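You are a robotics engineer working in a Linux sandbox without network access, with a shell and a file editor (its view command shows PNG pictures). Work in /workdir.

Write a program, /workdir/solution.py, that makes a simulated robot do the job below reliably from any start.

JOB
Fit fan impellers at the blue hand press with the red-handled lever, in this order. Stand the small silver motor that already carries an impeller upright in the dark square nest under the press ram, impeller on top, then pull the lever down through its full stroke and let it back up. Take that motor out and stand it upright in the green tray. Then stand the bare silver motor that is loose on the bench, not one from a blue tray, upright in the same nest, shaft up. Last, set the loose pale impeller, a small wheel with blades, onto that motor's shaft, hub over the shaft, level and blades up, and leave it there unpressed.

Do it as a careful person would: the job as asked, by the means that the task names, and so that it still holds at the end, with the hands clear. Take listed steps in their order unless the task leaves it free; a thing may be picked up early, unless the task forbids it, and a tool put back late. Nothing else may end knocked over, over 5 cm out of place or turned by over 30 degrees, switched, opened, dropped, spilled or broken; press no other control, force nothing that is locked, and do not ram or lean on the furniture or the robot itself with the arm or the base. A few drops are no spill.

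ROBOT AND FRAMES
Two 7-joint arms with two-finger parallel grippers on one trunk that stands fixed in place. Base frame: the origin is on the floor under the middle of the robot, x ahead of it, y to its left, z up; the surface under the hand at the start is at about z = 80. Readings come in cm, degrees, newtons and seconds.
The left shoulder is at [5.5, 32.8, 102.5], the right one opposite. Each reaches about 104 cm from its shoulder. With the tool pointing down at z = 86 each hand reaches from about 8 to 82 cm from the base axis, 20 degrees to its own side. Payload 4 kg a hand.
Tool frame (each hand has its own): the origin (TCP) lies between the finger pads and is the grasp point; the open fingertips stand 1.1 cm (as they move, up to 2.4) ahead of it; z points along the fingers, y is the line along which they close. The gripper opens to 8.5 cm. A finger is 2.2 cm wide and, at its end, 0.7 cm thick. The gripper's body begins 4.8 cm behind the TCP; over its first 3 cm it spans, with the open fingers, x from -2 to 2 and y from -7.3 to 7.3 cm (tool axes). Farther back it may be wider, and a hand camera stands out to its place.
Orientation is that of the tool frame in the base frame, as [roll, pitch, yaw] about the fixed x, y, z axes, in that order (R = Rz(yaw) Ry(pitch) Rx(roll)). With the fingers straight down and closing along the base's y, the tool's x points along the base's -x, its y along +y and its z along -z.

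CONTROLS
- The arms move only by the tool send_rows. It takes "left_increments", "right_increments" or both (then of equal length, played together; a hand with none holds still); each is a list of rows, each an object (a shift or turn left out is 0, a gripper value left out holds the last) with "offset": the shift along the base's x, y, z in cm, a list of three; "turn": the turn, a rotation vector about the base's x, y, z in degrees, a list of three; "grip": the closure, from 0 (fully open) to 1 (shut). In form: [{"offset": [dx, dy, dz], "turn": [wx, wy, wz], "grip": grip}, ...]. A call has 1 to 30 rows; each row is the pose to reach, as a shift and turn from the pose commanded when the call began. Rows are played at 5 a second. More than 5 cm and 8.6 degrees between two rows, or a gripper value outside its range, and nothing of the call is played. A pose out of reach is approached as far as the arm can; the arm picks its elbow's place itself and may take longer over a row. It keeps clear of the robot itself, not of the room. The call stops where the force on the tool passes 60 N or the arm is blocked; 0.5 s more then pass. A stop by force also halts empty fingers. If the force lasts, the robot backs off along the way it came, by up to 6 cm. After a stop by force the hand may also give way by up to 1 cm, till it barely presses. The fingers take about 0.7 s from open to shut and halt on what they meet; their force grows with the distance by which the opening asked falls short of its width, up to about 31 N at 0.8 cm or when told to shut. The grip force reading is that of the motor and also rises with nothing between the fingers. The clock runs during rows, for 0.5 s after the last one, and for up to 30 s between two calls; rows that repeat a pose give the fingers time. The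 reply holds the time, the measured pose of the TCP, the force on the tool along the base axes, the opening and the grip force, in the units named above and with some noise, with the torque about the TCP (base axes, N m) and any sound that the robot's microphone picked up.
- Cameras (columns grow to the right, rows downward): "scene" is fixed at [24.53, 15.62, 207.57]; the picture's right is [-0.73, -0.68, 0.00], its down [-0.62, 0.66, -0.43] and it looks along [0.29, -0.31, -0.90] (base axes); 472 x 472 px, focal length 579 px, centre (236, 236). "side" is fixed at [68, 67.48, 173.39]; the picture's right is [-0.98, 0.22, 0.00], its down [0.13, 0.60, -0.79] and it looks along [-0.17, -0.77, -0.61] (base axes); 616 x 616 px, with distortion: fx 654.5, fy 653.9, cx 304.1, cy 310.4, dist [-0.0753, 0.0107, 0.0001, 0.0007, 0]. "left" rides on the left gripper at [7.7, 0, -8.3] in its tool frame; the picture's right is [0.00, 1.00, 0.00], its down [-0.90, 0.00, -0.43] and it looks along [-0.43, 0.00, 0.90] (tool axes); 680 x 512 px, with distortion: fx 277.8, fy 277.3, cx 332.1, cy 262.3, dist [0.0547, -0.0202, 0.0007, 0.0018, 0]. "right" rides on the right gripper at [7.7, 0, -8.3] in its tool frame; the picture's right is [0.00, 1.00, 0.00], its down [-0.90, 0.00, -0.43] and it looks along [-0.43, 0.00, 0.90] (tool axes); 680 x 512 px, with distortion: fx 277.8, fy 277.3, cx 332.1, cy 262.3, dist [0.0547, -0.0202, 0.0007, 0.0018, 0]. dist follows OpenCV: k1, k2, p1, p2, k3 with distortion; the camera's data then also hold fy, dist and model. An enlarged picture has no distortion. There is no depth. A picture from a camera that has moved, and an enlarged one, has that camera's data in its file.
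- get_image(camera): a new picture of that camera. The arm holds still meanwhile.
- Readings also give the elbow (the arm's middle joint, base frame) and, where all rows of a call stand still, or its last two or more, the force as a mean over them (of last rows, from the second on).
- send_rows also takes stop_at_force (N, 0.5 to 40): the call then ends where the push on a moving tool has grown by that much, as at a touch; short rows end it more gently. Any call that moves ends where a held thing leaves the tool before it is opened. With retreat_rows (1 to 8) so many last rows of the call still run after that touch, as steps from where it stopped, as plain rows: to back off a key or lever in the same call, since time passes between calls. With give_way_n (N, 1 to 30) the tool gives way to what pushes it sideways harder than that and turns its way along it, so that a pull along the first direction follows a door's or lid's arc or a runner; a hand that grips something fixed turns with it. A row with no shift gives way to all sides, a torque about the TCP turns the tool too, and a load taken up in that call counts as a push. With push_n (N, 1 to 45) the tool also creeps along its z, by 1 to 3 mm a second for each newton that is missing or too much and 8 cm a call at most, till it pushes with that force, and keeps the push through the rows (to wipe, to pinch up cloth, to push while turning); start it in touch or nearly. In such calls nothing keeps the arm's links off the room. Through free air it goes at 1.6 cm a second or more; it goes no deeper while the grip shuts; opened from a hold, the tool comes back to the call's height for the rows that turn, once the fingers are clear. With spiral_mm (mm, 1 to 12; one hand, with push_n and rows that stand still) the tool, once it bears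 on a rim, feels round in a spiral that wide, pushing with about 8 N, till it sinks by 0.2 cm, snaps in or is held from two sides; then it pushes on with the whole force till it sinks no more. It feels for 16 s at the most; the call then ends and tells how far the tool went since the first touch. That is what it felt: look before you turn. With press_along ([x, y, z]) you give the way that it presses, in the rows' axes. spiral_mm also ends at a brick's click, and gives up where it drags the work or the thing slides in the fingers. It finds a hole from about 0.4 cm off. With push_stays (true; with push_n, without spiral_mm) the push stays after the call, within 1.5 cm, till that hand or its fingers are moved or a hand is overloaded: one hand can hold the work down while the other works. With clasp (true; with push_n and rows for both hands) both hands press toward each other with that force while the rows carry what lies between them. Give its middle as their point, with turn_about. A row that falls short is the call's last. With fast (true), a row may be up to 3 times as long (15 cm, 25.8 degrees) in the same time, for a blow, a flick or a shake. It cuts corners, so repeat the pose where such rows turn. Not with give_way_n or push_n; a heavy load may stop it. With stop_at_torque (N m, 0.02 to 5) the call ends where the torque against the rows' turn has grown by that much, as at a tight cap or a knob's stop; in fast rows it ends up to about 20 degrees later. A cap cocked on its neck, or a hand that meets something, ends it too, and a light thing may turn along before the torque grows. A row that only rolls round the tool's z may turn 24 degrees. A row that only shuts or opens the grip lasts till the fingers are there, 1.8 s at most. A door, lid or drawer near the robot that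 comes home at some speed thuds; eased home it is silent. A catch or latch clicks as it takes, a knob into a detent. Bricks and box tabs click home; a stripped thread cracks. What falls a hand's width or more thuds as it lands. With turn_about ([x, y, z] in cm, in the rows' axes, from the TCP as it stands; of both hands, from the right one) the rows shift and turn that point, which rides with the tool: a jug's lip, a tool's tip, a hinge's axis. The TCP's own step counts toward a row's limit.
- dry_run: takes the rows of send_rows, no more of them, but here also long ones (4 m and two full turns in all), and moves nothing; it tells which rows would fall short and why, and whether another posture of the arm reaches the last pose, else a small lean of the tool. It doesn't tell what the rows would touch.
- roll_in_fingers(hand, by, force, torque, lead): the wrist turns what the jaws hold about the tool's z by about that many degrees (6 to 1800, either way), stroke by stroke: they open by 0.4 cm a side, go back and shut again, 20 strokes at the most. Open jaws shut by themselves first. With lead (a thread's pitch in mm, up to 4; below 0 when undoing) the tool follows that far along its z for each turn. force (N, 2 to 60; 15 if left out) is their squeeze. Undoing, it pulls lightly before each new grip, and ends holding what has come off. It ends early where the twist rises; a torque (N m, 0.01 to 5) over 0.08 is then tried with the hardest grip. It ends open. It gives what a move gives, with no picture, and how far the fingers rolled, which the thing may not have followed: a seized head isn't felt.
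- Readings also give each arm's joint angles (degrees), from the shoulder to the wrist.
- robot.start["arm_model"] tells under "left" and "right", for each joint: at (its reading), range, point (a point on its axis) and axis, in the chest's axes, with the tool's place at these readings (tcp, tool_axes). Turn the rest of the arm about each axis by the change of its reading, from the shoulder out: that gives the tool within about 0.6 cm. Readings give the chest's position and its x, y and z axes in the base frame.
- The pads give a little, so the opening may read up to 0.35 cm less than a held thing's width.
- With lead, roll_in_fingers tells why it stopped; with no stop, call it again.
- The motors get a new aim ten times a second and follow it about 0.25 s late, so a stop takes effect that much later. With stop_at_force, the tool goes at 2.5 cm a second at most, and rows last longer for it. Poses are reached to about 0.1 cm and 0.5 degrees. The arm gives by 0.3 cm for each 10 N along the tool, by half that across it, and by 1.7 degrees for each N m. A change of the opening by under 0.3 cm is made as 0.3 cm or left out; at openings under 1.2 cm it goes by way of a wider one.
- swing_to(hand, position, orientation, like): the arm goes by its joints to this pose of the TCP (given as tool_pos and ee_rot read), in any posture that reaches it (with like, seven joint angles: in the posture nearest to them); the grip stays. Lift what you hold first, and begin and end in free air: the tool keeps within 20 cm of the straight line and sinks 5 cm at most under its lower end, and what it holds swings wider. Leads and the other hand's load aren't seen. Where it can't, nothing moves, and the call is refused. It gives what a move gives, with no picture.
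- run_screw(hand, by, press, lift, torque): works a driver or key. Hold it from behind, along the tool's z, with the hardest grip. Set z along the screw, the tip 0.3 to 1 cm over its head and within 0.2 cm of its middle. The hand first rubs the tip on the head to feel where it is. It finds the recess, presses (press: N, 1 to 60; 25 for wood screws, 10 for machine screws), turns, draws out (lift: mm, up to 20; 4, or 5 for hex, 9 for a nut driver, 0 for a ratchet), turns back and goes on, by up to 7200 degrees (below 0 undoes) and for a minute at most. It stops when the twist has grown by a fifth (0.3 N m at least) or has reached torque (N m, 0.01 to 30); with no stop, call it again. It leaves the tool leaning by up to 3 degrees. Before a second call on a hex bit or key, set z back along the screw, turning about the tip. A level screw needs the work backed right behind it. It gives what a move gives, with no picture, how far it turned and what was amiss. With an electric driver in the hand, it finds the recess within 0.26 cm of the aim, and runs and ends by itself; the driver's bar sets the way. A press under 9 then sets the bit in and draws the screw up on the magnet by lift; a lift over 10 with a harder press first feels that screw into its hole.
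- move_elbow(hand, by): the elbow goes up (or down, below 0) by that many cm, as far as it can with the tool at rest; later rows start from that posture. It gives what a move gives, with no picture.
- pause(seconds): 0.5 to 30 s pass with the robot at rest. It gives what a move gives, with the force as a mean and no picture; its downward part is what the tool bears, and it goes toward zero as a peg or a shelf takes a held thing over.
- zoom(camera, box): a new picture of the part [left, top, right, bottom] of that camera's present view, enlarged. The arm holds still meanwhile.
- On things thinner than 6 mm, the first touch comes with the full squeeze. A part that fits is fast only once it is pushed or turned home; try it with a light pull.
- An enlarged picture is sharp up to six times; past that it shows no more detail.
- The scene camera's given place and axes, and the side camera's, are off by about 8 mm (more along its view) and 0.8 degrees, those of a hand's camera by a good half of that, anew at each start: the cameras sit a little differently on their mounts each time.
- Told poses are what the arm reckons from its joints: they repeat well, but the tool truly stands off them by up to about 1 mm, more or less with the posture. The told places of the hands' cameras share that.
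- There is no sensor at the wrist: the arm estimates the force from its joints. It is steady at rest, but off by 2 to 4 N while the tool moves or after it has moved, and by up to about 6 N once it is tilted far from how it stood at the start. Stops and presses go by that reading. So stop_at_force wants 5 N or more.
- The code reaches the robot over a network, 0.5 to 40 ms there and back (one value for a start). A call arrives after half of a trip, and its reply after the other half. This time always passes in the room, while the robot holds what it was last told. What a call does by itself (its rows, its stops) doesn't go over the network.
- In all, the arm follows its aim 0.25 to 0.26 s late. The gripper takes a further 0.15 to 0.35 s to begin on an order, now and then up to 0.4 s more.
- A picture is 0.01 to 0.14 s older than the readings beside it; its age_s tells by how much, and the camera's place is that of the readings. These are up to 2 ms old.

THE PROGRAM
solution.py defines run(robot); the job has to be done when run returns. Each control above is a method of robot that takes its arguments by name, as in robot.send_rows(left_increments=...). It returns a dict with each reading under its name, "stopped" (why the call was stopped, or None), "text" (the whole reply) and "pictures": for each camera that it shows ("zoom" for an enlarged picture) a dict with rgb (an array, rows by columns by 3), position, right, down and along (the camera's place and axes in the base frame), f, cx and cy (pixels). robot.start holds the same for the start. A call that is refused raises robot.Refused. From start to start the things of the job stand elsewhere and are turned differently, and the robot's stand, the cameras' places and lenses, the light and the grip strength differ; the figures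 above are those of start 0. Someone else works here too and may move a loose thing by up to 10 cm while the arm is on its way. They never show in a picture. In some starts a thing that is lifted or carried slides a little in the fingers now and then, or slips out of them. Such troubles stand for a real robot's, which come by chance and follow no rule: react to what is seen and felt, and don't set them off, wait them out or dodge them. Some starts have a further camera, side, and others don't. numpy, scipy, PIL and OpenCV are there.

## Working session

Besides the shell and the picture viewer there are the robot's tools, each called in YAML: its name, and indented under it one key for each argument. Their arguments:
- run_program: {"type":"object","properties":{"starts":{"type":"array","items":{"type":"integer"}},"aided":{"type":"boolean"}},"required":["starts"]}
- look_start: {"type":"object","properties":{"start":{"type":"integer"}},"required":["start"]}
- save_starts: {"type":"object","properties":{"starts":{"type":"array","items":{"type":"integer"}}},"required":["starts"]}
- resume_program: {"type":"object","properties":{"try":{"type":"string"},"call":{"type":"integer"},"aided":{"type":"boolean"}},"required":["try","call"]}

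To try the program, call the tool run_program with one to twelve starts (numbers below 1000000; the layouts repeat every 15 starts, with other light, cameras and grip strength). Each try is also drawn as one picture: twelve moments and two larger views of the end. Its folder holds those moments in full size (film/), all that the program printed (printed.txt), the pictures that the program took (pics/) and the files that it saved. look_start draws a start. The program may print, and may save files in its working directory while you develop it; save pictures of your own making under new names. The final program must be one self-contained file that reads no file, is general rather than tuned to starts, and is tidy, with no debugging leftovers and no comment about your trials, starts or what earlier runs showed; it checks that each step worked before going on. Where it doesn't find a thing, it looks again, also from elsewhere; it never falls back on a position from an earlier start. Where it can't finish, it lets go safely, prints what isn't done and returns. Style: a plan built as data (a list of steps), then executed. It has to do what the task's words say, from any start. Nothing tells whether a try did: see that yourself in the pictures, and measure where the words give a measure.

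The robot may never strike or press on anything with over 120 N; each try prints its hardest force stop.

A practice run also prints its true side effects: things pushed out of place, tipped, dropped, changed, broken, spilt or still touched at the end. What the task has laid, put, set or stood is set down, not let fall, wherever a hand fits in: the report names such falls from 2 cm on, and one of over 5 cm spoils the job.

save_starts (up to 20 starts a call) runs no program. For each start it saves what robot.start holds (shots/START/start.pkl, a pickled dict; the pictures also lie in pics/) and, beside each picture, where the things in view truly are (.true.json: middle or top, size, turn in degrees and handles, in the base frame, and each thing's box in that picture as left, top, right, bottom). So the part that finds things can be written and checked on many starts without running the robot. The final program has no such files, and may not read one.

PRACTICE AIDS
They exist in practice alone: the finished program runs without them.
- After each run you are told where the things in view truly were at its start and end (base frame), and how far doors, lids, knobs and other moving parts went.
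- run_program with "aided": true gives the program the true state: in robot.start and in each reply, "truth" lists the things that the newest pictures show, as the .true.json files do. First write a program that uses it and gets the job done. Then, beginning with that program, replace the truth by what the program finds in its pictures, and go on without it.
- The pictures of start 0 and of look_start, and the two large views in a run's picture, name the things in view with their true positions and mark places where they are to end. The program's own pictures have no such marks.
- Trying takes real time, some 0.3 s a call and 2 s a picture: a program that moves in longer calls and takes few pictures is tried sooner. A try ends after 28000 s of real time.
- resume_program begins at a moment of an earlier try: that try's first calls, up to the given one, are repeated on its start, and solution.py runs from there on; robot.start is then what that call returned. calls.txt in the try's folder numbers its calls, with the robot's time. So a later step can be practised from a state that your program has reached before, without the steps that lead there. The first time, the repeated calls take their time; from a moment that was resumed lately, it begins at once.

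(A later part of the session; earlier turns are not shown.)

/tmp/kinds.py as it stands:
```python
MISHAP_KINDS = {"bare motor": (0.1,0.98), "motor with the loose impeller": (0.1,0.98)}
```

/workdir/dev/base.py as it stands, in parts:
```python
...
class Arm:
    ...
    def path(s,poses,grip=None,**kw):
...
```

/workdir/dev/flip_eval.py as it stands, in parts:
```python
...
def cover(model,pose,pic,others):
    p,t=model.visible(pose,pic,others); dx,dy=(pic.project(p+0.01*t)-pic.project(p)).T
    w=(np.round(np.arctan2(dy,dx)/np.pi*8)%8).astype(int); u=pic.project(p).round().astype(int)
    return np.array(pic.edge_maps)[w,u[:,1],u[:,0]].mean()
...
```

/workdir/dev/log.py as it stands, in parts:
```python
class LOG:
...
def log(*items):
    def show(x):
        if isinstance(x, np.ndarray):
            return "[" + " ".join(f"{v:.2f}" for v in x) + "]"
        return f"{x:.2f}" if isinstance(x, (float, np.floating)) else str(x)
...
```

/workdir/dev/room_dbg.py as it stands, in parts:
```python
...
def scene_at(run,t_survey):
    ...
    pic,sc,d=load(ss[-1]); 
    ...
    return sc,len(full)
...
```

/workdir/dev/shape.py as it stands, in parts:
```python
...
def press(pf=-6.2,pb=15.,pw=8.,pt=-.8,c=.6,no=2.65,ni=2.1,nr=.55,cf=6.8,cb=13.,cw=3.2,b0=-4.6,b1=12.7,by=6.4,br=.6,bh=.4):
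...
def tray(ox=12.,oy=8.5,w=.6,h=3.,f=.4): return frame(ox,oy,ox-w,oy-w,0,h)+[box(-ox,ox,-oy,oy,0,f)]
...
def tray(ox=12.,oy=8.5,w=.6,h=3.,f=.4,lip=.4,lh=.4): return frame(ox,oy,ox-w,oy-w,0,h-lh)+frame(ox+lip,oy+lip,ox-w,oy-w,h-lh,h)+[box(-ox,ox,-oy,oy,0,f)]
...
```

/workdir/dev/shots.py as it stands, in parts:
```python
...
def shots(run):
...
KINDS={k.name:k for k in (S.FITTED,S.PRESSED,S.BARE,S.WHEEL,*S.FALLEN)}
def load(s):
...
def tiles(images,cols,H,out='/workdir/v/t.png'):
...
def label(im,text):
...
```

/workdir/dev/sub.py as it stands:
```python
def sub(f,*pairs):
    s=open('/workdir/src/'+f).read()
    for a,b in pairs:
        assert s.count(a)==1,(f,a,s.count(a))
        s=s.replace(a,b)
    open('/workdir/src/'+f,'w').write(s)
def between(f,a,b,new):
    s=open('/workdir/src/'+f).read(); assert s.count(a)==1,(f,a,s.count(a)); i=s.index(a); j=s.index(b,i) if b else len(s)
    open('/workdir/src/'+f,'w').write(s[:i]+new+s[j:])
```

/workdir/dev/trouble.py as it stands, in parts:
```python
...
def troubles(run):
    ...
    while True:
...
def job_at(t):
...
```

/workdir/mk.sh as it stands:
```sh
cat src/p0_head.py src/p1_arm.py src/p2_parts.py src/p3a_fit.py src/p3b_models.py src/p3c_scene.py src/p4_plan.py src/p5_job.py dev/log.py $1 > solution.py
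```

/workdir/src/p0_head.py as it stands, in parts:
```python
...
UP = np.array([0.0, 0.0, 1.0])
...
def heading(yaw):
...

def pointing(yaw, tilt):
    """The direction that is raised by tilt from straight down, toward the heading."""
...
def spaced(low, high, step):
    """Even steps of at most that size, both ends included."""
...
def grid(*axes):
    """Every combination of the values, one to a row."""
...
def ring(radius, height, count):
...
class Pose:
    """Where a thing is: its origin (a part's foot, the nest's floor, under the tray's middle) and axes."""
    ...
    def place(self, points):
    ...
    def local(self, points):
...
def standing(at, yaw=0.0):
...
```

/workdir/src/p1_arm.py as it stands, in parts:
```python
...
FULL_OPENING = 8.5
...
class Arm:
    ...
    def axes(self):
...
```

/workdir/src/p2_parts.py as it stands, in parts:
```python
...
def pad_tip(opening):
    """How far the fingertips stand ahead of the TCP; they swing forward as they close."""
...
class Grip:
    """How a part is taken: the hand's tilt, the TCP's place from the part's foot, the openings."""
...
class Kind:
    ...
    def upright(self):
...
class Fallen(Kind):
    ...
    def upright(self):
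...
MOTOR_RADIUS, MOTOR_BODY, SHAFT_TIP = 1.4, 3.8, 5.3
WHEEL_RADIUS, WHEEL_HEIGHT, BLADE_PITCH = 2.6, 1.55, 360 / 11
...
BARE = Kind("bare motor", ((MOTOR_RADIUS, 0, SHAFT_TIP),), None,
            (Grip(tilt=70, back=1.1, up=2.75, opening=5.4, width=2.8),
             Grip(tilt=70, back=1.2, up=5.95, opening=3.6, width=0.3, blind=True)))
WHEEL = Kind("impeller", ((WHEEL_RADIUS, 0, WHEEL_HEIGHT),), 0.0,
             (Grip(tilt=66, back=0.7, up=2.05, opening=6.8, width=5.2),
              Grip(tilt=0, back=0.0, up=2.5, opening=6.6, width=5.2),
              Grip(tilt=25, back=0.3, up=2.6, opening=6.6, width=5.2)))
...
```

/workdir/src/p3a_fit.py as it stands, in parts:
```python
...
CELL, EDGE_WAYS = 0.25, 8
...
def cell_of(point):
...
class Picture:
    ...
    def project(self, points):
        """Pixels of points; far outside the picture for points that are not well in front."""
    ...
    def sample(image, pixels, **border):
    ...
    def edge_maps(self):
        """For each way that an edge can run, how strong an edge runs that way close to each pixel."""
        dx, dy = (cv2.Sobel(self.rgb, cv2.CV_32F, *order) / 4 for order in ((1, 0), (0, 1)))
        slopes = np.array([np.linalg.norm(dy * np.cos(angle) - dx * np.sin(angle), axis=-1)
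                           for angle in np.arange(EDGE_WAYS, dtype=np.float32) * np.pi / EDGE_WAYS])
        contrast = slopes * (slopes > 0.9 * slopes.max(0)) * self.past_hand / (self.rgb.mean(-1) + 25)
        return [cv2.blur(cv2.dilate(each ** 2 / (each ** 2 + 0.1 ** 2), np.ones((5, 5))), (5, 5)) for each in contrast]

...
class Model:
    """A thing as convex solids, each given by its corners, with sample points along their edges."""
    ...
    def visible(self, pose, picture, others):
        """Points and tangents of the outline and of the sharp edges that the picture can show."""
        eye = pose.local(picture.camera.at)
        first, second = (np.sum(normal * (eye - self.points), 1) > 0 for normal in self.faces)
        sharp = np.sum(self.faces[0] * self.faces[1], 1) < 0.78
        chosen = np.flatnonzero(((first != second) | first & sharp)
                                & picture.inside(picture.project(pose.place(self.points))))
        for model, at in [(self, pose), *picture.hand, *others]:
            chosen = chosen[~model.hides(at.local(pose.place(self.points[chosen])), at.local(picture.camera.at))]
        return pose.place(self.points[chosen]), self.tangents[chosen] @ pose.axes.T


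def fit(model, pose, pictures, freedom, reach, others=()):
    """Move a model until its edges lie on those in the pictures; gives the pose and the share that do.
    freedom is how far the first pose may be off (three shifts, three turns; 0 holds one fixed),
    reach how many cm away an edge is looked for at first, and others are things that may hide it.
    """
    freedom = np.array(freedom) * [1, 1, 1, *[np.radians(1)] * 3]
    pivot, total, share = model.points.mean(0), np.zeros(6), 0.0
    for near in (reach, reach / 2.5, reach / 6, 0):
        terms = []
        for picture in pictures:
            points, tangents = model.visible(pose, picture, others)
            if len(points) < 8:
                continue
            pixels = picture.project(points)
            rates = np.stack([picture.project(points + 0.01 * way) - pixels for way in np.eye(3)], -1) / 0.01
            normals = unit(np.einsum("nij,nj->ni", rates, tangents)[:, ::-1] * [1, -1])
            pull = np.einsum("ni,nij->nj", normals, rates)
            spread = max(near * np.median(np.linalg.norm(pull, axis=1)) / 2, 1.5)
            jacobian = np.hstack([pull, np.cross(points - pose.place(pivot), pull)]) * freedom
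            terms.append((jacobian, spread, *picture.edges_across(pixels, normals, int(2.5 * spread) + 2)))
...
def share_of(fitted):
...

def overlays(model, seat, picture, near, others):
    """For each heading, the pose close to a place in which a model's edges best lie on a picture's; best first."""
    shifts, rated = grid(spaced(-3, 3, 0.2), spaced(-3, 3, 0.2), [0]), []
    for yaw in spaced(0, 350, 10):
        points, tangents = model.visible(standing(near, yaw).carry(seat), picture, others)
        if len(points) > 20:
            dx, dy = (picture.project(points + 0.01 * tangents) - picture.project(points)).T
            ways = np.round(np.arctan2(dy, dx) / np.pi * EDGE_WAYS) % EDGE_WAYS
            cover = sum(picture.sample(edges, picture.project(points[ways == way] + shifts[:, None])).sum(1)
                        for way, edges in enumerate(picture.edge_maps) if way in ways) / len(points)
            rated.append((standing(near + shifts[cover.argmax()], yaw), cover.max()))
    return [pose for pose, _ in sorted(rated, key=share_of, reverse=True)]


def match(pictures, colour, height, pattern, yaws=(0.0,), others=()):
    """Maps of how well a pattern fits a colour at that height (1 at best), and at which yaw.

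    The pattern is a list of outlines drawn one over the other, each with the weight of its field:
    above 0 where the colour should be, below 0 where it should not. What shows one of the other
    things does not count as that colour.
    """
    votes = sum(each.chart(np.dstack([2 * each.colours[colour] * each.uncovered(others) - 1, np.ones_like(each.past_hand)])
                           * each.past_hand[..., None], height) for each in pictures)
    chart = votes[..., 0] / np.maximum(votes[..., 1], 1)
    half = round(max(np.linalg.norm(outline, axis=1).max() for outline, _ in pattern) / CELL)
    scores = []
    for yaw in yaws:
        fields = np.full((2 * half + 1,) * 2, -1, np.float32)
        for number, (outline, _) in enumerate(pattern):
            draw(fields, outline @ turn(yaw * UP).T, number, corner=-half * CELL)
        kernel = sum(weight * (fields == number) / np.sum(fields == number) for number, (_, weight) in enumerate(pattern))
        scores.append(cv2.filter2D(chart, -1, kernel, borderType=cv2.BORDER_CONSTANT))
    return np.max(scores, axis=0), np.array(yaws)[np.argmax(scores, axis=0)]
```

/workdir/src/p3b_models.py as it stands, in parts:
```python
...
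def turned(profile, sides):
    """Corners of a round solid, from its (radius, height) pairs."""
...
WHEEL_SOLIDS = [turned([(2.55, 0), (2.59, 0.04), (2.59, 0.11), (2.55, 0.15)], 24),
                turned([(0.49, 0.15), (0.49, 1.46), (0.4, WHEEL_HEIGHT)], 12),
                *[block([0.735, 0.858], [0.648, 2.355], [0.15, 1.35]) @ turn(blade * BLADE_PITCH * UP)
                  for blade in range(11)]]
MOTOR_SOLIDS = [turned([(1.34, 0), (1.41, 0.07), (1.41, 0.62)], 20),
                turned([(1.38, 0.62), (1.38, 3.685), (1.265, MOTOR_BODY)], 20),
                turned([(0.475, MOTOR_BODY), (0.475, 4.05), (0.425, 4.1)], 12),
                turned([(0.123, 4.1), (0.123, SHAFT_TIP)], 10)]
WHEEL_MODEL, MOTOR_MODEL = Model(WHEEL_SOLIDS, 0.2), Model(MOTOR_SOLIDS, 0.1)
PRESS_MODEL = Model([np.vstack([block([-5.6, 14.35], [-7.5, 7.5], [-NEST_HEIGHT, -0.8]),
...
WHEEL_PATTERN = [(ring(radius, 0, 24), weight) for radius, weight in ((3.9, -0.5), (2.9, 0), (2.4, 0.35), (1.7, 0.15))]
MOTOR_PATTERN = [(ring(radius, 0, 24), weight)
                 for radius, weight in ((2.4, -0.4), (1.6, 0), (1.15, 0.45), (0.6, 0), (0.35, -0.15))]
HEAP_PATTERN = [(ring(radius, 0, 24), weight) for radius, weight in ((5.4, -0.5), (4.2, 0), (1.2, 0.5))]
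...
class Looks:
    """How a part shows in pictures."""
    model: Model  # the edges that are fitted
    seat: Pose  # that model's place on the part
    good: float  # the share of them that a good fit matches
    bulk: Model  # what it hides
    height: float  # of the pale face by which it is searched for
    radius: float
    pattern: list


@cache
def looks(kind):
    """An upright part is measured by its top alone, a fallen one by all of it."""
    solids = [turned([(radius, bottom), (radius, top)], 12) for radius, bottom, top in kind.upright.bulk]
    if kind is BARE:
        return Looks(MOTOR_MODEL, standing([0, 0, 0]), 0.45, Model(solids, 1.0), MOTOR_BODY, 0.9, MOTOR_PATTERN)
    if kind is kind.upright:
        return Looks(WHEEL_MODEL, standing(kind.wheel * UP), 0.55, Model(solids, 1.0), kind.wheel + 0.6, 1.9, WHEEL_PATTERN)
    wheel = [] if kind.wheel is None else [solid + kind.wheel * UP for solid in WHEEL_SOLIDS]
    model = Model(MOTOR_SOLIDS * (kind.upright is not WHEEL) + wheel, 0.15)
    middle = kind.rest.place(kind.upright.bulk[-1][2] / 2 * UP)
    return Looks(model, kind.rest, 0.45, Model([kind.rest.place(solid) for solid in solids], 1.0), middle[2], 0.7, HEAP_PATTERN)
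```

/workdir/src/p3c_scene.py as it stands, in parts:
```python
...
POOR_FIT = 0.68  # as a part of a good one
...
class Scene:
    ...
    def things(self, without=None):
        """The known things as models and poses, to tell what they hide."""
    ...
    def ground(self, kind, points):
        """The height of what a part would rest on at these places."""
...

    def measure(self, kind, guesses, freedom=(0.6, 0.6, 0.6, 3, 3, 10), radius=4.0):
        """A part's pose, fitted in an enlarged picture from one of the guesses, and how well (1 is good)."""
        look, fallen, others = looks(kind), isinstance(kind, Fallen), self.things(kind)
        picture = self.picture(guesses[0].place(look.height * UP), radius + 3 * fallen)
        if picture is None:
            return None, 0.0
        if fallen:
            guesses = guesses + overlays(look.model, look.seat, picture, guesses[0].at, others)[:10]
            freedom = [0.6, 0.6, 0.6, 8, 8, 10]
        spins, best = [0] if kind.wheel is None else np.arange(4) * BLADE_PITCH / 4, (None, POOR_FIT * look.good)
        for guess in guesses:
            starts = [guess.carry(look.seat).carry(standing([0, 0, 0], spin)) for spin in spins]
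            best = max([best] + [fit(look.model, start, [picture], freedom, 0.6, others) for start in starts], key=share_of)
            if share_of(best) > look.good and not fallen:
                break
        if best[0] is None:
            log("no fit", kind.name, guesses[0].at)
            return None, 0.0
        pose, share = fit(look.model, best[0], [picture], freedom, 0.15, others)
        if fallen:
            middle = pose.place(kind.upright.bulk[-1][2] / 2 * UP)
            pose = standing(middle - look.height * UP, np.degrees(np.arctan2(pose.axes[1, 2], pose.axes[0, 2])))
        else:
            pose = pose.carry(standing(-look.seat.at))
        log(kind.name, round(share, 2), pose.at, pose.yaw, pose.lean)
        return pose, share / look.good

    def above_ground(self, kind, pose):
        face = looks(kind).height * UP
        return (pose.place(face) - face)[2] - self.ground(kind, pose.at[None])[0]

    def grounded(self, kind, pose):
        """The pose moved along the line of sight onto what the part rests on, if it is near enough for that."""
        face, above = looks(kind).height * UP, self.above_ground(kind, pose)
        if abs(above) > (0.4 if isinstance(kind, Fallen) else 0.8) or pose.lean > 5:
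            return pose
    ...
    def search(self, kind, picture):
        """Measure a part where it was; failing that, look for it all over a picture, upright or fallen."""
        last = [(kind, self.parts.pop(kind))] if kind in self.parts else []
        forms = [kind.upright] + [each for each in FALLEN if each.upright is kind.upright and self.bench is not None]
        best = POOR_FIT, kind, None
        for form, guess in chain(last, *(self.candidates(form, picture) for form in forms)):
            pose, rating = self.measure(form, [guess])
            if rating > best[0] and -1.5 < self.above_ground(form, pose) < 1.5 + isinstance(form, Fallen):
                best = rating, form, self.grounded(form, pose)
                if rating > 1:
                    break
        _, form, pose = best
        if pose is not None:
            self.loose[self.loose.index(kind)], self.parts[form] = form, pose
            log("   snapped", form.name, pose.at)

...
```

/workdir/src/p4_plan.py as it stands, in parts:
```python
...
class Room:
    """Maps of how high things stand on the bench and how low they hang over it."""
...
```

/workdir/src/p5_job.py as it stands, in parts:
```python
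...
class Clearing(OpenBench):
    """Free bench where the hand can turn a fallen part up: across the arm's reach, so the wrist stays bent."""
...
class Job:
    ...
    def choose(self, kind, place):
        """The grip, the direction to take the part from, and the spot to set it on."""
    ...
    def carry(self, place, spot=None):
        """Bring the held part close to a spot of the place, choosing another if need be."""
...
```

```bash
cd /workdir && python - <<'E'
import sys; sys.path.insert(0,'dev')
from sub import *
sub('p3a_fit.py',('''        for model, at in [(self, pose), *picture.hand, *others]:''','''        for model, at in [(self, pose), *others]:'''),
('''that the picture can show."""''','''that a picture shows past the others."""'''),
('''            points, tangents = model.visible(pose, picture, others)
            if len(points) < 8:''','''            points, tangents = model.visible(pose, picture, [*picture.hand, *others])
            if len(points) < 8:'''),
("slopes.max(0)) * self.past_hand / (","slopes.max(0)) / ("))
between('p3a_fit.py','def overlays(','def match(','''def cover(model, pose, picture, others, shifts=np.zeros((1, 3))):
    """At each shift, the share of a model's edges that have a picture's edge near them; hidden ones count half."""
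    points, tangents = model.visible(pose, picture, [*picture.hand, *others])
    count = len(model.visible(pose, picture, [])[0]) + 10
    dx, dy = (picture.project(points + 0.01 * tangents) - picture.project(points)).T
    ways = np.round(np.arctan2(dy, dx) / np.pi * EDGE_WAYS) % EDGE_WAYS
    found = [picture.sample(edges, picture.project(points[ways == way] + shifts[:, None])) - 0.5
             for way, edges in enumerate(picture.edge_maps) if way in ways]
    return 0.5 + np.hstack([np.zeros((len(shifts), 1)), *found]).sum(1) / count


''')
between('p3c_scene.py','    def measure(self','    def above_ground','''    def measure(self, kind, guesses, freedom=(0.6, 0.6, 0.6, 3, 3, 10), radius=4.0):
        """An upright part's pose, fitted in an enlarged picture from one of the guesses, and how well (1 is good)."""
        look, others = looks(kind), self.things(kind)
        picture, best = self.picture(guesses[0].place(look.height * UP), radius), (None, POOR_FIT * look.good)
        for guess in guesses if picture else []:
            fits = [fit(look.model, start, [picture], freedom, 0.6, others) for start in look.starts(guess)]
            best = max(best, *fits, key=share_of)
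            if share_of(best) > look.good:
                break
        if best[0] is None:
            log("no fit", kind.name, guesses[0].at)
            return None, 0.0
        pose, share = fit(look.model, best[0], [picture], freedom, 0.15, others)
        pose = pose.carry(standing(-look.seat.at))
        log(kind.name, round(share, 2), pose.at, pose.yaw, pose.lean)
        return pose, share / look.good

    def measure_fallen(self, kind, guess):
        """The same for a fallen part, which may lie any way round and some way off the guess."""
        look, others = looks(kind), self.things(kind)
        picture = self.picture(guess.place(look.height * UP), 7.0)
        if picture is None:
            return None, 0.0
        shifts, overlays = grid(spaced(-3, 3, 0.2), spaced(-3, 3, 0.2), [0]), [(guess, 1.0)]
        for yaw in spaced(0, 350, 10):
            covers = cover(look.model, standing(guess.at, yaw).carry(look.seat), picture, others, shifts)
            overlays.append((standing(guess.at + shifts[covers.argmax()], yaw), covers.max()))
        poses = [fit(look.model, start, [picture], [0.6, 0.6, 0.6, 8, 8, 10], 0.6, others)[0]
                 for overlay, _ in sorted(overlays, key=share_of)[-9:] for start in look.starts(overlay)]
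        pose, share = max([(pose, cover(look.model, pose, picture, others)[0]) for pose in poses], key=share_of)
        middle, (x, y, _) = pose.place(kind.upright.bulk[-1][2] / 2 * UP), pose.axes[:, 2]
        log(kind.name, round(share, 2), middle - look.height * UP, np.degrees(np.arctan2(y, x)), pose.lean)
        return standing(middle - look.height * UP, np.degrees(np.arctan2(y, x))), (share / look.good) ** 2

''')
sub('p3c_scene.py',("pose, rating = self.measure(form, [guess])","pose, rating = self.measure_fallen(form, guess) if isinstance(form, Fallen) else self.measure(form, [guess])"))
sub('p3b_models.py',('''    pattern: list
''','''    pattern: list
    spins: tuple  # turns about its axis from which fits are begun

    def starts(self, pose):
        return [pose.carry(self.seat).carry(standing([0, 0, 0], spin)) for spin in self.spins]
'''))
between('p3b_models.py','    solids = [turned([(radius, bottom)',None,'''    solids = [turned([(radius, bottom), (radius, top)], 12) for radius, bottom, top in kind.upright.bulk]
    spins = (0,) if kind.wheel is None else tuple(np.arange(4) * BLADE_PITCH / 4)
    if isinstance(kind, Fallen):
        wheel = [] if kind.wheel is None else [solid + kind.wheel * UP for solid in WHEEL_SOLIDS]
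        model = Model(wheel if kind.upright is WHEEL else wheel + LYING_MOTOR_SOLIDS, 0.15)
        bulk, middle = Model([kind.rest.place(solid) for solid in solids], 1.0), kind.upright.bulk[-1][2] / 2 * UP
        return Looks(model, kind.rest, 0.75, bulk, kind.rest.place(middle)[2], 0.7, HEAP_PATTERN, spins)
    bulk = Model(solids, 1.0)
    if kind is BARE:
        return Looks(MOTOR_MODEL, standing([0, 0, 0]), 0.45, bulk, MOTOR_BODY, 0.9, MOTOR_PATTERN, spins)
    return Looks(WHEEL_MODEL, standing(kind.wheel * UP), 0.55, bulk, kind.wheel + 0.6, 1.9, WHEEL_PATTERN, spins)


''')
sub('p3b_models.py',('''WHEEL_MODEL, MOTOR_MODEL =''','''LYING_MOTOR_SOLIDS = [turned([(1.39, 0.03), (1.41, 0.62)], 40), turned([(1.39, 0.62), (1.37, 3.74)], 40),
                      *MOTOR_SOLIDS[2:]]
WHEEL_MODEL, MOTOR_MODEL ='''))
E
sh mk.sh; cat > dev/fallen_all.py <<'E'
import sys,re,time,glob; sys.path.insert(0,'/workdir/dev')
from shots import *
from multiprocessing import Pool
def cases(runs):
    for r in runs:
        run=r.split('/')[-1]; ss=shots(run); last=None
        for l in open(r+'/log.txt'):
            m=re.match(r'(\d+) (no fit )?((?:fallen|overturned) [a-z ]+?) ([\d.]+ )?\[(.*)\]',l)
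            if m:
                c=[s for s in ss if s['args'] and len(s['args'])>1 and s['args'][1]==7.0 and abs(s['time']-int(m[1]))<0.51]
                if c: yield run,int(m[1]),m[3],m[4],c[0]
def one(c):
    run,t,name,old,s=c; kind=KINDS[name]; pic,sc,d=load(s); at=s['args'][0]-S.looks(kind).height*S.UP
    pose,r=sc.measure_fallen(kind,S.standing(at)); cov=r**.5*S.looks(kind).good
    im=d['rgb'][...,::-1].copy(); look=S.looks(kind)
    for u,v in pic.project(look.model.visible(pose.carry(look.seat),pic,[])[0]): cv2.circle(im,(int(u),int(v)),1,(0,0,255),-1)
    return cov,f"{run[-2:]} {t} {cov:.2f}",old,cv2.resize(label(im,f"{run[-2:]} {t} {name[7]} {cov:.2f}"),(256,256))
if __name__=='__main__':
    cs=list(cases(sorted(sum((glob.glob(f'/workdir/runs/{p}*') for p in sys.argv[1:]),[])))); print(len(cs))
    res=sorted(Pool(2).map(one,cs),key=lambda r:r[0])
    print('old nofit',[round(r[0],2) for r in res if not r[2]]); print('old fit',[round(r[0],2) for r in res if r[2]])
    tiles([r[3] for r in res if r[0]>0.58][:32],8,190)
E
time OMP_NUM_THREADS=1 OPENBLAS_NUM_THREADS=1 python dev/fallen_all.py 027 028 029 | sed 's/np.float64(//g; s/)//g'
```

```text
65
old nofit [0.28, 0.29, 0.29, 0.33, 0.35, 0.36, 0.38, 0.38, 0.38, 0.38, 0.42, 0.42, 0.46, 0.48, 0.48, 0.48, 0.48, 0.49, 0.5, 0.5, 0.51, 0.54, 0.56]
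old fit [0.51, 0.73, 0.74, 0.75, 0.76, 0.79, 0.8, 0.83, 0.84, 0.85, 0.85, 0.85, 0.85, 0.85, 0.86, 0.86, 0.86, 0.86, 0.87, 0.87, 0.88, 0.88, 0.88, 0.88, 0.88, 0.88, 0.89, 0.89, 0.89, 0.89, 0.89, 0.9, 0.9, 0.9, 0.9, 0.9, 0.9, 0.9, 0.91, 0.91, 0.91, 0.92]
real	2m18.414s
user	4m11.659s
sys	0m5.167s
```

View /workdir/v/t.png

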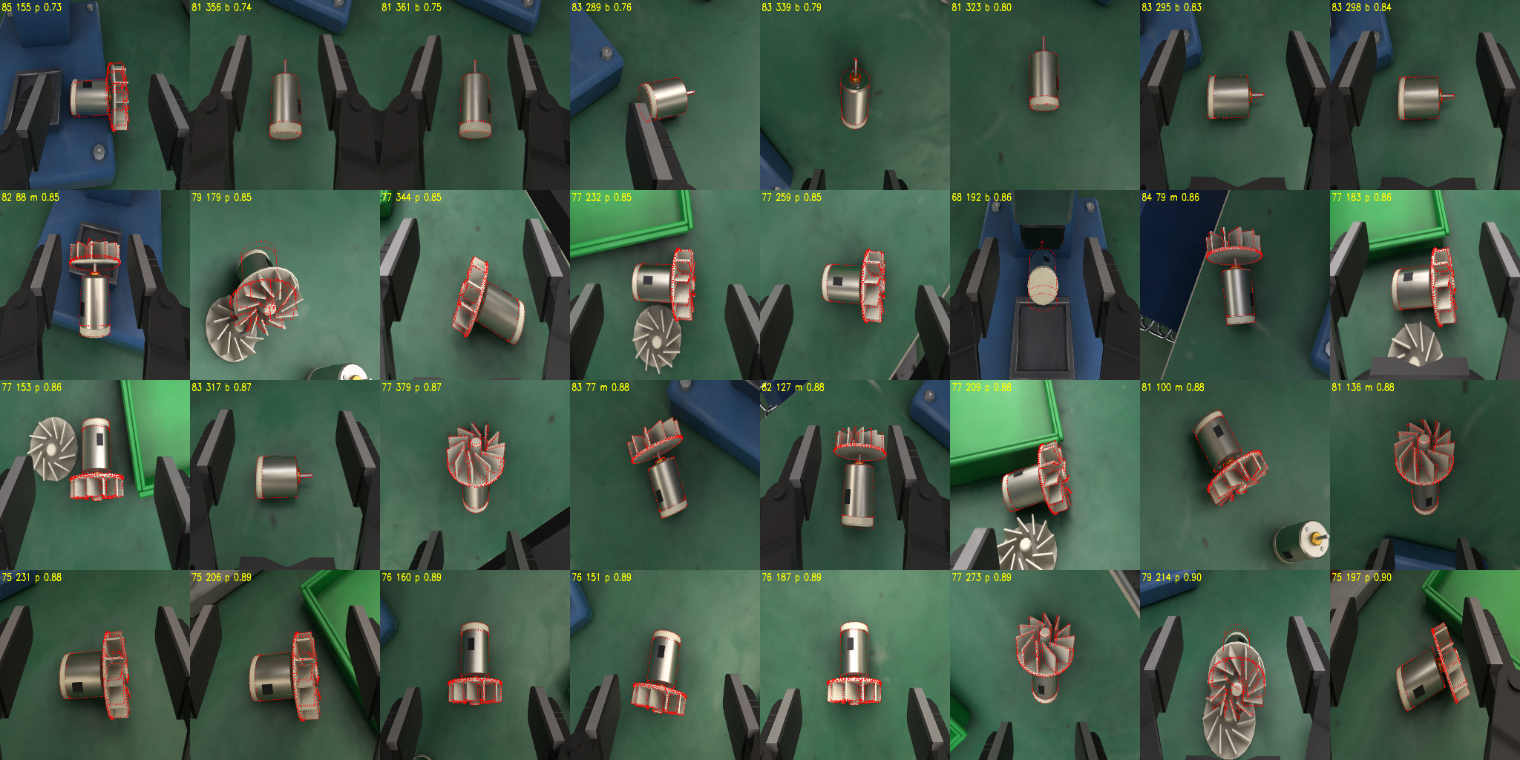

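```bash
cd /workdir && cat > dev/coverage.py <<'E'
import sys,time,pickle,os; sys.path.insert(0,'/workdir/dev')
from room_dbg import *
from multiprocessing import Pool
RUNS=[f'027_start{n}' for n in range(64,74)]+[f'028_start{n}' for n in range(75,79)]
def base(run):
    f=f'/workdir/v/base_{run}.pkl'
    if not os.path.exists(f):
        t=[int(l.split()[0]) for l in open(f'/workdir/runs/{run}/log.txt') if 'DONE look' in l][0]
        sc,_=scene_at(run,(0,t+.6)); s=[s for s in shots(run) if s['time']>t+1][0]
        pickle.dump((s,sc.bench,sc.clutter),open(f,'wb'))
    s,bench,clutter=pickle.load(open(f,'rb'))
    job=S.Job(R); sc=job.scene; sc.bench,sc.clutter=bench,clutter; sc.press,sc.tray=S.Pose(*s['press']),S.Pose(*s['tray'])
    sc.parts={KINDS[k]:S.Pose(*v) for k,v in s['parts'].items()}
    return job
def one(a):
    run,name,seed=a; job=base(run); sc=job.scene; kind=KINDS[name]; rng=np.random.default_rng(seed); up=kind.upright
    first=sc.press.at if up is S.PRESSED else sc.parts[up].at; last=sc.tray.at if up is S.PRESSED else sc.press.at
    for k in ([S.FITTED] if up is not S.FITTED else [])+[up]: sc.parts.pop(k,None)
    room=S.Room(sc)
    for _ in range(200):
        at=first+rng.uniform(0,1)*(last-first)+rng.normal(size=3)*[3.5,3.5,0]; at[2]=sc.ground(kind,at[None])[0]; pose=S.standing(at,rng.uniform(-180,180))
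        pts=pose.carry(kind.rest).place(np.vstack([S.ring(r,z,12) for r,a_,b_ in up.bulk for z in np.linspace(a_,b_,3)]))
        cells=tuple(np.array([S.cell_of(p) for p in pts]).T)
        if (room.floor[cells]<pts[:,2]+0.4).all() and sc.bench[cells].all(): break
    sc.parts[kind]=pose; where='plate' if at[2]>sc.level+2 else 'tray' if at[2]>sc.level+0.2 else 'bench'
    t=time.time()
    for turn_up in (True,False):
        try: g,y,s=job.choose(kind,S.Clearing(at,kind,turn_up)); return where,(round(g.tilt),g.turn),run,sc.press.local(at).round(1),round(pose.yaw),time.time()-t
        except S.NoWay: pass
    return where,None,run,sc.press.local(at).round(1),round(pose.yaw),time.time()-t
if __name__=='__main__':
    for r in RUNS: base(r)
    name,n=sys.argv[1],int(sys.argv[2])
    res=Pool(2).map(one,[(r,name,100*i+j) for i,r in enumerate(RUNS) for j in range(n)])
    from collections import Counter
    for w in ('bench','tray','plate'): print(w,sum(r[1] is not None for r in res if r[0]==w),'/',sum(r[0]==w for r in res))
    print(Counter(r[1] and r[1][0] for r in res),'max time',max(r[-1] for r in res))
    for r in res:
        if r[1] is None: print(r[0],r[2][-2:],r[3],r[4],end=' | ')
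E
export OMP_NUM_THREADS=1 OPENBLAS_NUM_THREADS=1; time python dev/coverage.py "fallen pressed motor" 16; echo; time python dev/coverage.py "fallen bare motor" 10
```

```text
bench 151 / 154
tray 36 / 40
plate 28 / 30
Counter({66: 87, -10: 63, 25: 61, None: 9, 0: 4}) max time 0.4860832691192627
plate 65 [1.8 0.2 0.5] 67 | bench 66 [ -4.  -12.6  -3.8] 91 | tray 66 [-28.8 -51.1  -3.4] 154 | bench 68 [-19.9 -27.9  -3.8] 125 | tray 69 [-17.1 -44.2  -3.4] 139 | tray 70 [-13.3 -50.3  -3.4] -36 | bench 75 [ -3.4 -12.1  -3.8] -115 | tray 75 [-17.3 -42.1  -3.4] -46 | plate 77 [-3.7 -4.  -0.8] -78 | 
bench 106 / 107
tray 0 / 0
plate 30 / 33
Counter({66: 87, -26: 35, 25: 14, None: 4}) max time 0.46803832054138184
bench 67 [ -3.9 -12.   -3.8] -111 | plate 69 [ 0.8 -1.1  0.5] 130 | plate 73 [1.8 0.2 0.5] -135 | plate 77 [ 1.3 -5.6 -0.8] -170 | 
real	0m33.202s
user	0m47.231s
sys	0m4.940s

real	0m13.744s
user	0m23.371s
sys	0m1.893s
```

```bash
cd /workdir && python - <<'E'
import sys; sys.path.insert(0,'dev')
from sub import *
between('p2_parts.py','    for (askew, lift), tilt','    widest = part','''    variants = product((0, -20, 20, -35, 35), (0, 0.5, 1.0, 1.5, 2.0), (66, 25, 0), handles)
    for askew, lift, tilt, (side, height, width) in variants:
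        (ahead, _, down), (x, _, z), tip = pointing(0, tilt) * [1, 1, -1], rest.place([0, 0, height]), pad_tip(width)
        back, below = (tip - 1.15) * ahead - x * heading(side + askew)[0], tip * down + 1.1 * ahead
        up = max(z + (tip - 1.15) * down, below + 0.3) + lift
        if up - below < z + (0.2 if width > 6 else -0.4):
            grips.append(Grip(tilt, back, up, min(width + 1.8 + abs(askew) / 25, FULL_OPENING), width, True, side + askew))
''')
E
sh mk.sh; export OMP_NUM_THREADS=1 OPENBLAS_NUM_THREADS=1; python dev/coverage.py "fallen pressed motor" 16; echo; python dev/coverage.py "fallen bare motor" 10; cat > /tmp/a.py <<'E'
import sys; sys.path.insert(0,'/workdir/dev')
from trouble import *
print([len(k.grips) for k in S.FALLEN])
job=job_at(troubles('029_start85')[-1]); kind=[k for k in job.scene.parts if isinstance(k,S.Fallen)][0]; p=job.scene.parts[kind]; print(p.at,p.yaw)
for up in (True,False):
    try: print(job.choose(kind,S.Clearing(p.at,kind,up)))
    except S.NoWay as e: print(e)
E
echo; python /tmp/a.py
```

```text
bench 154 / 154
tray 40 / 40
plate 29 / 30
Counter({66: 95, -10: 63, 25: 61, 0: 4, None: 1}) max time 0.8331546783447266
plate 65 [1.8 0.2 0.5] 67 | 
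bench 106 / 107
tray 0 / 0
plate 30 / 33
Counter({66: 87, -26: 35, 25: 14, None: 4}) max time 0.3302607536315918
bench 67 [ -3.9 -12.   -3.8] -111 | plate 69 [ 0.8 -1.1  0.5] 130 | plate 73 [1.8 0.2 0.5] -135 | plate 77 [ 1.3 -5.6 -0.8] -170 | 
[81, 191, 121, 161, 4]
[67.187191    0.95783026 82.31471172] -97.04640470233808
no free way to take the fallen pressed motor and set it down
(Grip(tilt=66, back=np.float64(0.6109557810777166), up=np.float64(3.9171297453738254), opening=8.1, width=6.3, blind=True, turn=90), np.float64(-7.046404702338066), array([52.187191  ,  0.95783026, 80.13999536,  0.66860709]))
```

```bash
cd /workdir; ls; wc -l src/* solution.py; cat mk.sh mkm.sh
```

```text
dev
mk.sh
mk_aided.sh
mkm.sh
mont.py
pics
runs
shots
solution.py
src
start0
summ.py
tile.py
v
   110 src/p0_head.py
   162 src/p1_arm.py
   118 src/p2_parts.py
   225 src/p3a_fit.py
    98 src/p3b_models.py
   248 src/p3c_scene.py
   123 src/p4_plan.py
   604 src/p5_job.py
  1736 solution.py
  3424 total
cat src/p0_head.py src/p1_arm.py src/p2_parts.py src/p3a_fit.py src/p3b_models.py src/p3c_scene.py src/p4_plan.py src/p5_job.py dev/log.py $1 > solution.py
echo "MISHAP_KINDS = $1" > /tmp/kinds.py; sh mk.sh "/tmp/kinds.py dev/mishap.py"; python -c "import solution"
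```

```bash
cd /workdir; cat src/p0_head.py src/p1_arm.py
```

```text
"""Fit fan impellers at the hand press.

The left arm does the work with its fingers nearly level, so that the hand fits under the press
head; the right arm stands aside. Things are found by colour and then measured by fitting their
edges. Lengths are in cm, angles in degrees and forces in N, all in the base frame.
"""
from collections.abc import Callable
from contextlib import suppress
from dataclasses import dataclass
from functools import cache, cached_property
from itertools import chain, product

import cv2
import numpy as np
from scipy import ndimage, optimize, spatial
from scipy.spatial.transform import Rotation

UP = np.array([0.0, 0.0, 1.0])


class Trouble(Exception):
    """Something did not go as planned; the step may be tried again after a new look."""


class FellShort(Trouble):
    """The arm did not get to a pose."""


class NoWay(Trouble):
    """A part cannot be taken where it stands in a way that suits its place."""


def unit(vector):
    return vector / np.linalg.norm(vector, axis=-1, keepdims=True)


def turn(vector):
    """Rotation matrix of a rotation vector."""
    return Rotation.from_rotvec(vector, degrees=True).as_matrix()


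def turn_between(first, second):
    """Rotation vector that takes the first set of axes to the second."""
    return Rotation.from_matrix(second @ first.T).as_rotvec(degrees=True)


def heading(yaw):
    return np.array([np.cos(np.radians(yaw)), np.sin(np.radians(yaw)), 0.0])


def pointing(yaw, tilt):
    """The direction that is raised by tilt from straight down, toward the heading."""
    yaw, tilt = np.broadcast_arrays(np.radians(yaw), np.radians(tilt))
    return np.stack([np.sin(tilt) * np.cos(yaw), np.sin(tilt) * np.sin(yaw), -np.cos(tilt)], -1)


def tool_axes(yaw, tilt):
    """The tool's axes with the fingers pointing that way and the camera on top."""
    x, z = pointing(yaw, tilt + 90), pointing(yaw, tilt)
    return np.column_stack([x, np.cross(z, x), z])


def spaced(low, high, step):
    """Even steps of at most that size, both ends included."""
    return np.linspace(low, high, int(np.ceil(abs(high - low) / step - 1e-9)) + 1)


def grid(*axes):
    """Every combination of the values, one to a row."""
    return np.stack(np.meshgrid(*axes, indexing="ij"), -1).reshape(-1, len(axes)).astype(float)


def ring(radius, height, count):
    angle = np.linspace(0, 2 * np.pi, count, endpoint=False)
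    return np.column_stack([radius * np.cos(angle), radius * np.sin(angle), np.full(count, height)])


@dataclass
class Pose:
    """Where a thing is: its origin (a part's foot, the nest's floor, under the tray's middle) and axes."""
    at: np.ndarray
    axes: np.ndarray

    def place(self, points):
        return self.at + np.asarray(points, float) @ self.axes.T

    def local(self, points):
        return (points - self.at) @ self.axes

    def carry(self, other):
        """The pose that is given in this one's frame."""
        return Pose(self.place(other.at), self.axes @ other.axes)

    def relative(self, other):
        """The other pose in this one's frame."""
        return Pose(self.local(other.at), self.axes.T @ other.axes)

    @property
    def yaw(self):
        return np.degrees(np.arctan2(self.axes[1, 0], self.axes[0, 0]))

    @property
    def lean(self):
        return np.degrees(np.arccos(np.clip(self.axes[2, 2], -1, 1)))


def standing(at, yaw=0.0):
    return Pose(np.array(at, float), turn(yaw * UP))


# ---------------------------------------------------------------------------------------- the arm

FULL_OPENING = 8.5
STEEP = 45  # a hand tilted by less than this works from above
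UPPER_ARM, FOREARM, WRIST_TO_TCP = 42.1, 31.4, 31.0


class Arm:
    """One arm: moves that are checked against the readings, and its kinematics."""

    def __init__(self, robot, side):
        self.robot, self.side, self.reply = robot, side, robot.start
        model = robot.start["arm_model"][side]
        chest, origin = np.array(robot.start["chest axes"]).T, np.array(robot.start["chest position"])
        self.model_angles, self.limits = np.array(model["at"]), np.array(model["range"])
        self.model_points = np.array(model["point"]) @ chest.T + origin
        self.model_axes = unit(np.array(model["axis"]) @ chest.T)
        self.model_tool = chest @ model["tcp"] + origin, chest @ np.array(model["tool_axes"]).T
        self.shoulder = self.model_points[1]

    def reading(self, name):
        return np.array(self.reply[f"{self.side}_{name}"], float)

    @property
    def position(self):
        return self.reading("tool_pos")

    @property
    def axes(self):
        return Rotation.from_euler("xyz", self.reading("ee_rot"), degrees=True).as_matrix()

    @property
    def pose(self):
        return Pose(self.position, self.axes)

    @property
    def yaw(self):
        """The hand's heading, counted from the direction in which the arm reaches out."""
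        closing, line = self.axes[:, 1], self.position - self.shoulder
        outward = np.degrees(np.arctan2(line[1], line[0]))
        return outward + (np.degrees(np.arctan2(closing[0], -closing[1])) - outward + 180) % 360 - 180

    @property
    def tilt(self):
        return np.degrees(np.arctan2(self.axes[2, 0], -self.axes[2, 2]))

    @property
    def opening(self):
        return float(self.reading("grip_width"))

    def forward(self, angles):
        """Position and axes of the tool at these joint angles."""
        axes, shift = np.eye(3), np.zeros(3)
        for point, axis, angle in zip(self.model_points, self.model_axes, angles - self.model_angles):
            joint = turn(axis * angle)
            shift, axes = shift + axes @ (point - joint @ point), axes @ joint
        return axes @ self.model_tool[0] + shift, axes @ self.model_tool[1]

    def posture(self, pose, tilt):
        """Joint angles for a pose, elbow on top; the wrist bends down for a steep hand, else up."""
        position, axes = pose[:3], tool_axes(pose[3], tilt)

        def error(angles):
            reached, reached_axes = self.forward(angles)
            return np.r_[reached - position, 0.5 * turn_between(reached_axes, axes), 0.1 * angles[2]]

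        wrist = position - WRIST_TO_TCP * axes[:, 2] - self.shoulder
        guess = [-np.degrees(np.arctan2(wrist[1], wrist[0])), 40, 0, 100, 0, 60 if tilt < STEEP else -60, 0]
        result = optimize.least_squares(error, guess, bounds=(self.limits[:, 0] + 4, self.limits[:, 1] - 4))
        if result.cost > 0.01:
            raise Trouble("no posture reaches the pose")
        return result.x

    def elbow_on_top(self, wrists):
        """The highest elbow for these wrist places, where all joints have the most room."""
        line = wrists - self.shoulder
        span = np.linalg.norm(line, axis=-1, keepdims=True)
        line = line / span
        along = (UPPER_ARM ** 2 - FOREARM ** 2 + span ** 2) / (2 * span)
        across = np.sqrt(np.maximum(UPPER_ARM ** 2 - along ** 2, 0))
        return self.shoulder + along * line + across * unit(UP - line[..., 2:] * line)

    def slack(self, positions, yaw, tilt):
        """About how many cm these tool poses keep from the arm's limits and from a straight wrist."""
        wrists = positions - WRIST_TO_TCP * pointing(yaw, tilt)
        line = wrists - self.shoulder
        span = np.linalg.norm(line, axis=-1)
        forearm = unit(wrists - self.elbow_on_top(wrists))
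        bend = np.degrees(np.arccos(np.clip(np.sum(forearm * pointing(yaw, tilt), -1), -1, 1)))
        twist = np.abs(yaw - np.degrees(np.arctan2(line[..., 1], line[..., 0])))
        return np.minimum.reduce([span - 27, 70.5 - span, wrists[..., 0] - 19,
                                  (bend - 13) / 2, (105 - bend) / 2, (140 - twist) / 4])

    def swing(self, angles):
        """Go along the straight line in joint space, in hops short enough to be predictable."""
        start = self.reading("joint angles")
        for part in spaced(0, 1, 36 / max(np.abs(angles - start).max(), 36))[1:]:
            like = start + part * (angles - start)
            position, axes = self.forward(like)
            orientation = Rotation.from_matrix(axes).as_euler("xyz", degrees=True)
            self.reply = self.robot.swing_to(hand=self.side, position=position.tolist(),
                                             orientation=orientation.tolist(), like=like.tolist())
            if self.reply["stopped"]:
                raise Trouble(f"the {self.side} arm was stopped: {self.reply['stopped']}")

    def raise_elbow(self):
        top = self.elbow_on_top(self.position - WRIST_TO_TCP * self.axes[:, 2])
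        sunk = top[2] - self.reading("elbow")[2]
        if sunk > 3:
            self.reply = self.robot.move_elbow(hand=self.side, by=float(sunk - 0.5))

    def send(self, poses, origin=None, **options):
        """One call of rows; origin is the commanded pose, where a load bends the arm off it."""
        position, axes = origin or (self.position, self.axes)
        rows = [{"offset": (p - position).tolist(), "turn": turn_between(axes, a).tolist()} for p, a in poses]
        self.reply = self.robot.send_rows(**{f"{self.side}_increments": rows}, **options)
        for line in self.reply["text"].split("\n"):
            if "heard" in line or "out of reach" in line:
                log(">>", line[:150])
        return self.reply["stopped"]

    def follow(self, waypoints, step):
        """Go through the waypoints in free air, at most step cm to a row."""
        poses = [(self.position, self.axes)]
        for position, axes in waypoints:
            last, last_axes = poses[-1]
            rotation = turn_between(last_axes, axes)
            rows = max(np.linalg.norm(position - last) / step, np.linalg.norm(rotation) / min(3 * step, 7), 1)
            poses += [(last + t * (position - last), turn(t * rotation) @ last_axes)
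                      for t in spaced(0, 1, 1 / rows)[1:]]
        for first in range(1, len(poses), 30):
            if first > 1:
                self.raise_elbow()
            part = poses[first:first + 30]
            if self.send(part):
                log("STOP", self.reply["stopped"], first, self.position, self.opening)
                raise Trouble(f"the arm was stopped: {self.reply['stopped']}")
            log("J", self.reading("joint angles").round()) if np.abs(self.reading("joint angles")[[2, 4]]).max() > 100 else None
            if np.linalg.norm(self.position - part[-1][0]) > 0.7:
                raise FellShort("the arm fell short of its aim")

    def shift(self, offset, step=2.0):
        self.follow([(self.position + offset, self.axes)], step)

    def settle(self):
        self.reply = self.robot.pause(seconds=0.5)

    def feel_along(self, offset, force):
        """Creep by an offset, or until something pushes back; tells whether it did."""
        rows = [(self.position + part * offset, self.axes) for part in spaced(0, 1, 0.45 / np.linalg.norm(offset))[1:]]
        return bool(self.send(rows, stop_at_force=force))

    def lower_to_touch(self, depth, aside=0.0):
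        """Sink slowly until the held thing bears on something; tells whether it did."""
        rows = [(self.position + aside - d * UP, self.axes) for d in spaced(0, depth, max(0.1, depth / 29))[1:]]
        return bool(self.send(rows, stop_at_force=5))

    def set_opening(self, width):
        rows = [{"grip": float(np.clip(1 - width / FULL_OPENING, 0, 1))}]
        self.reply = self.robot.send_rows(**{f"{self.side}_increments": rows})
```

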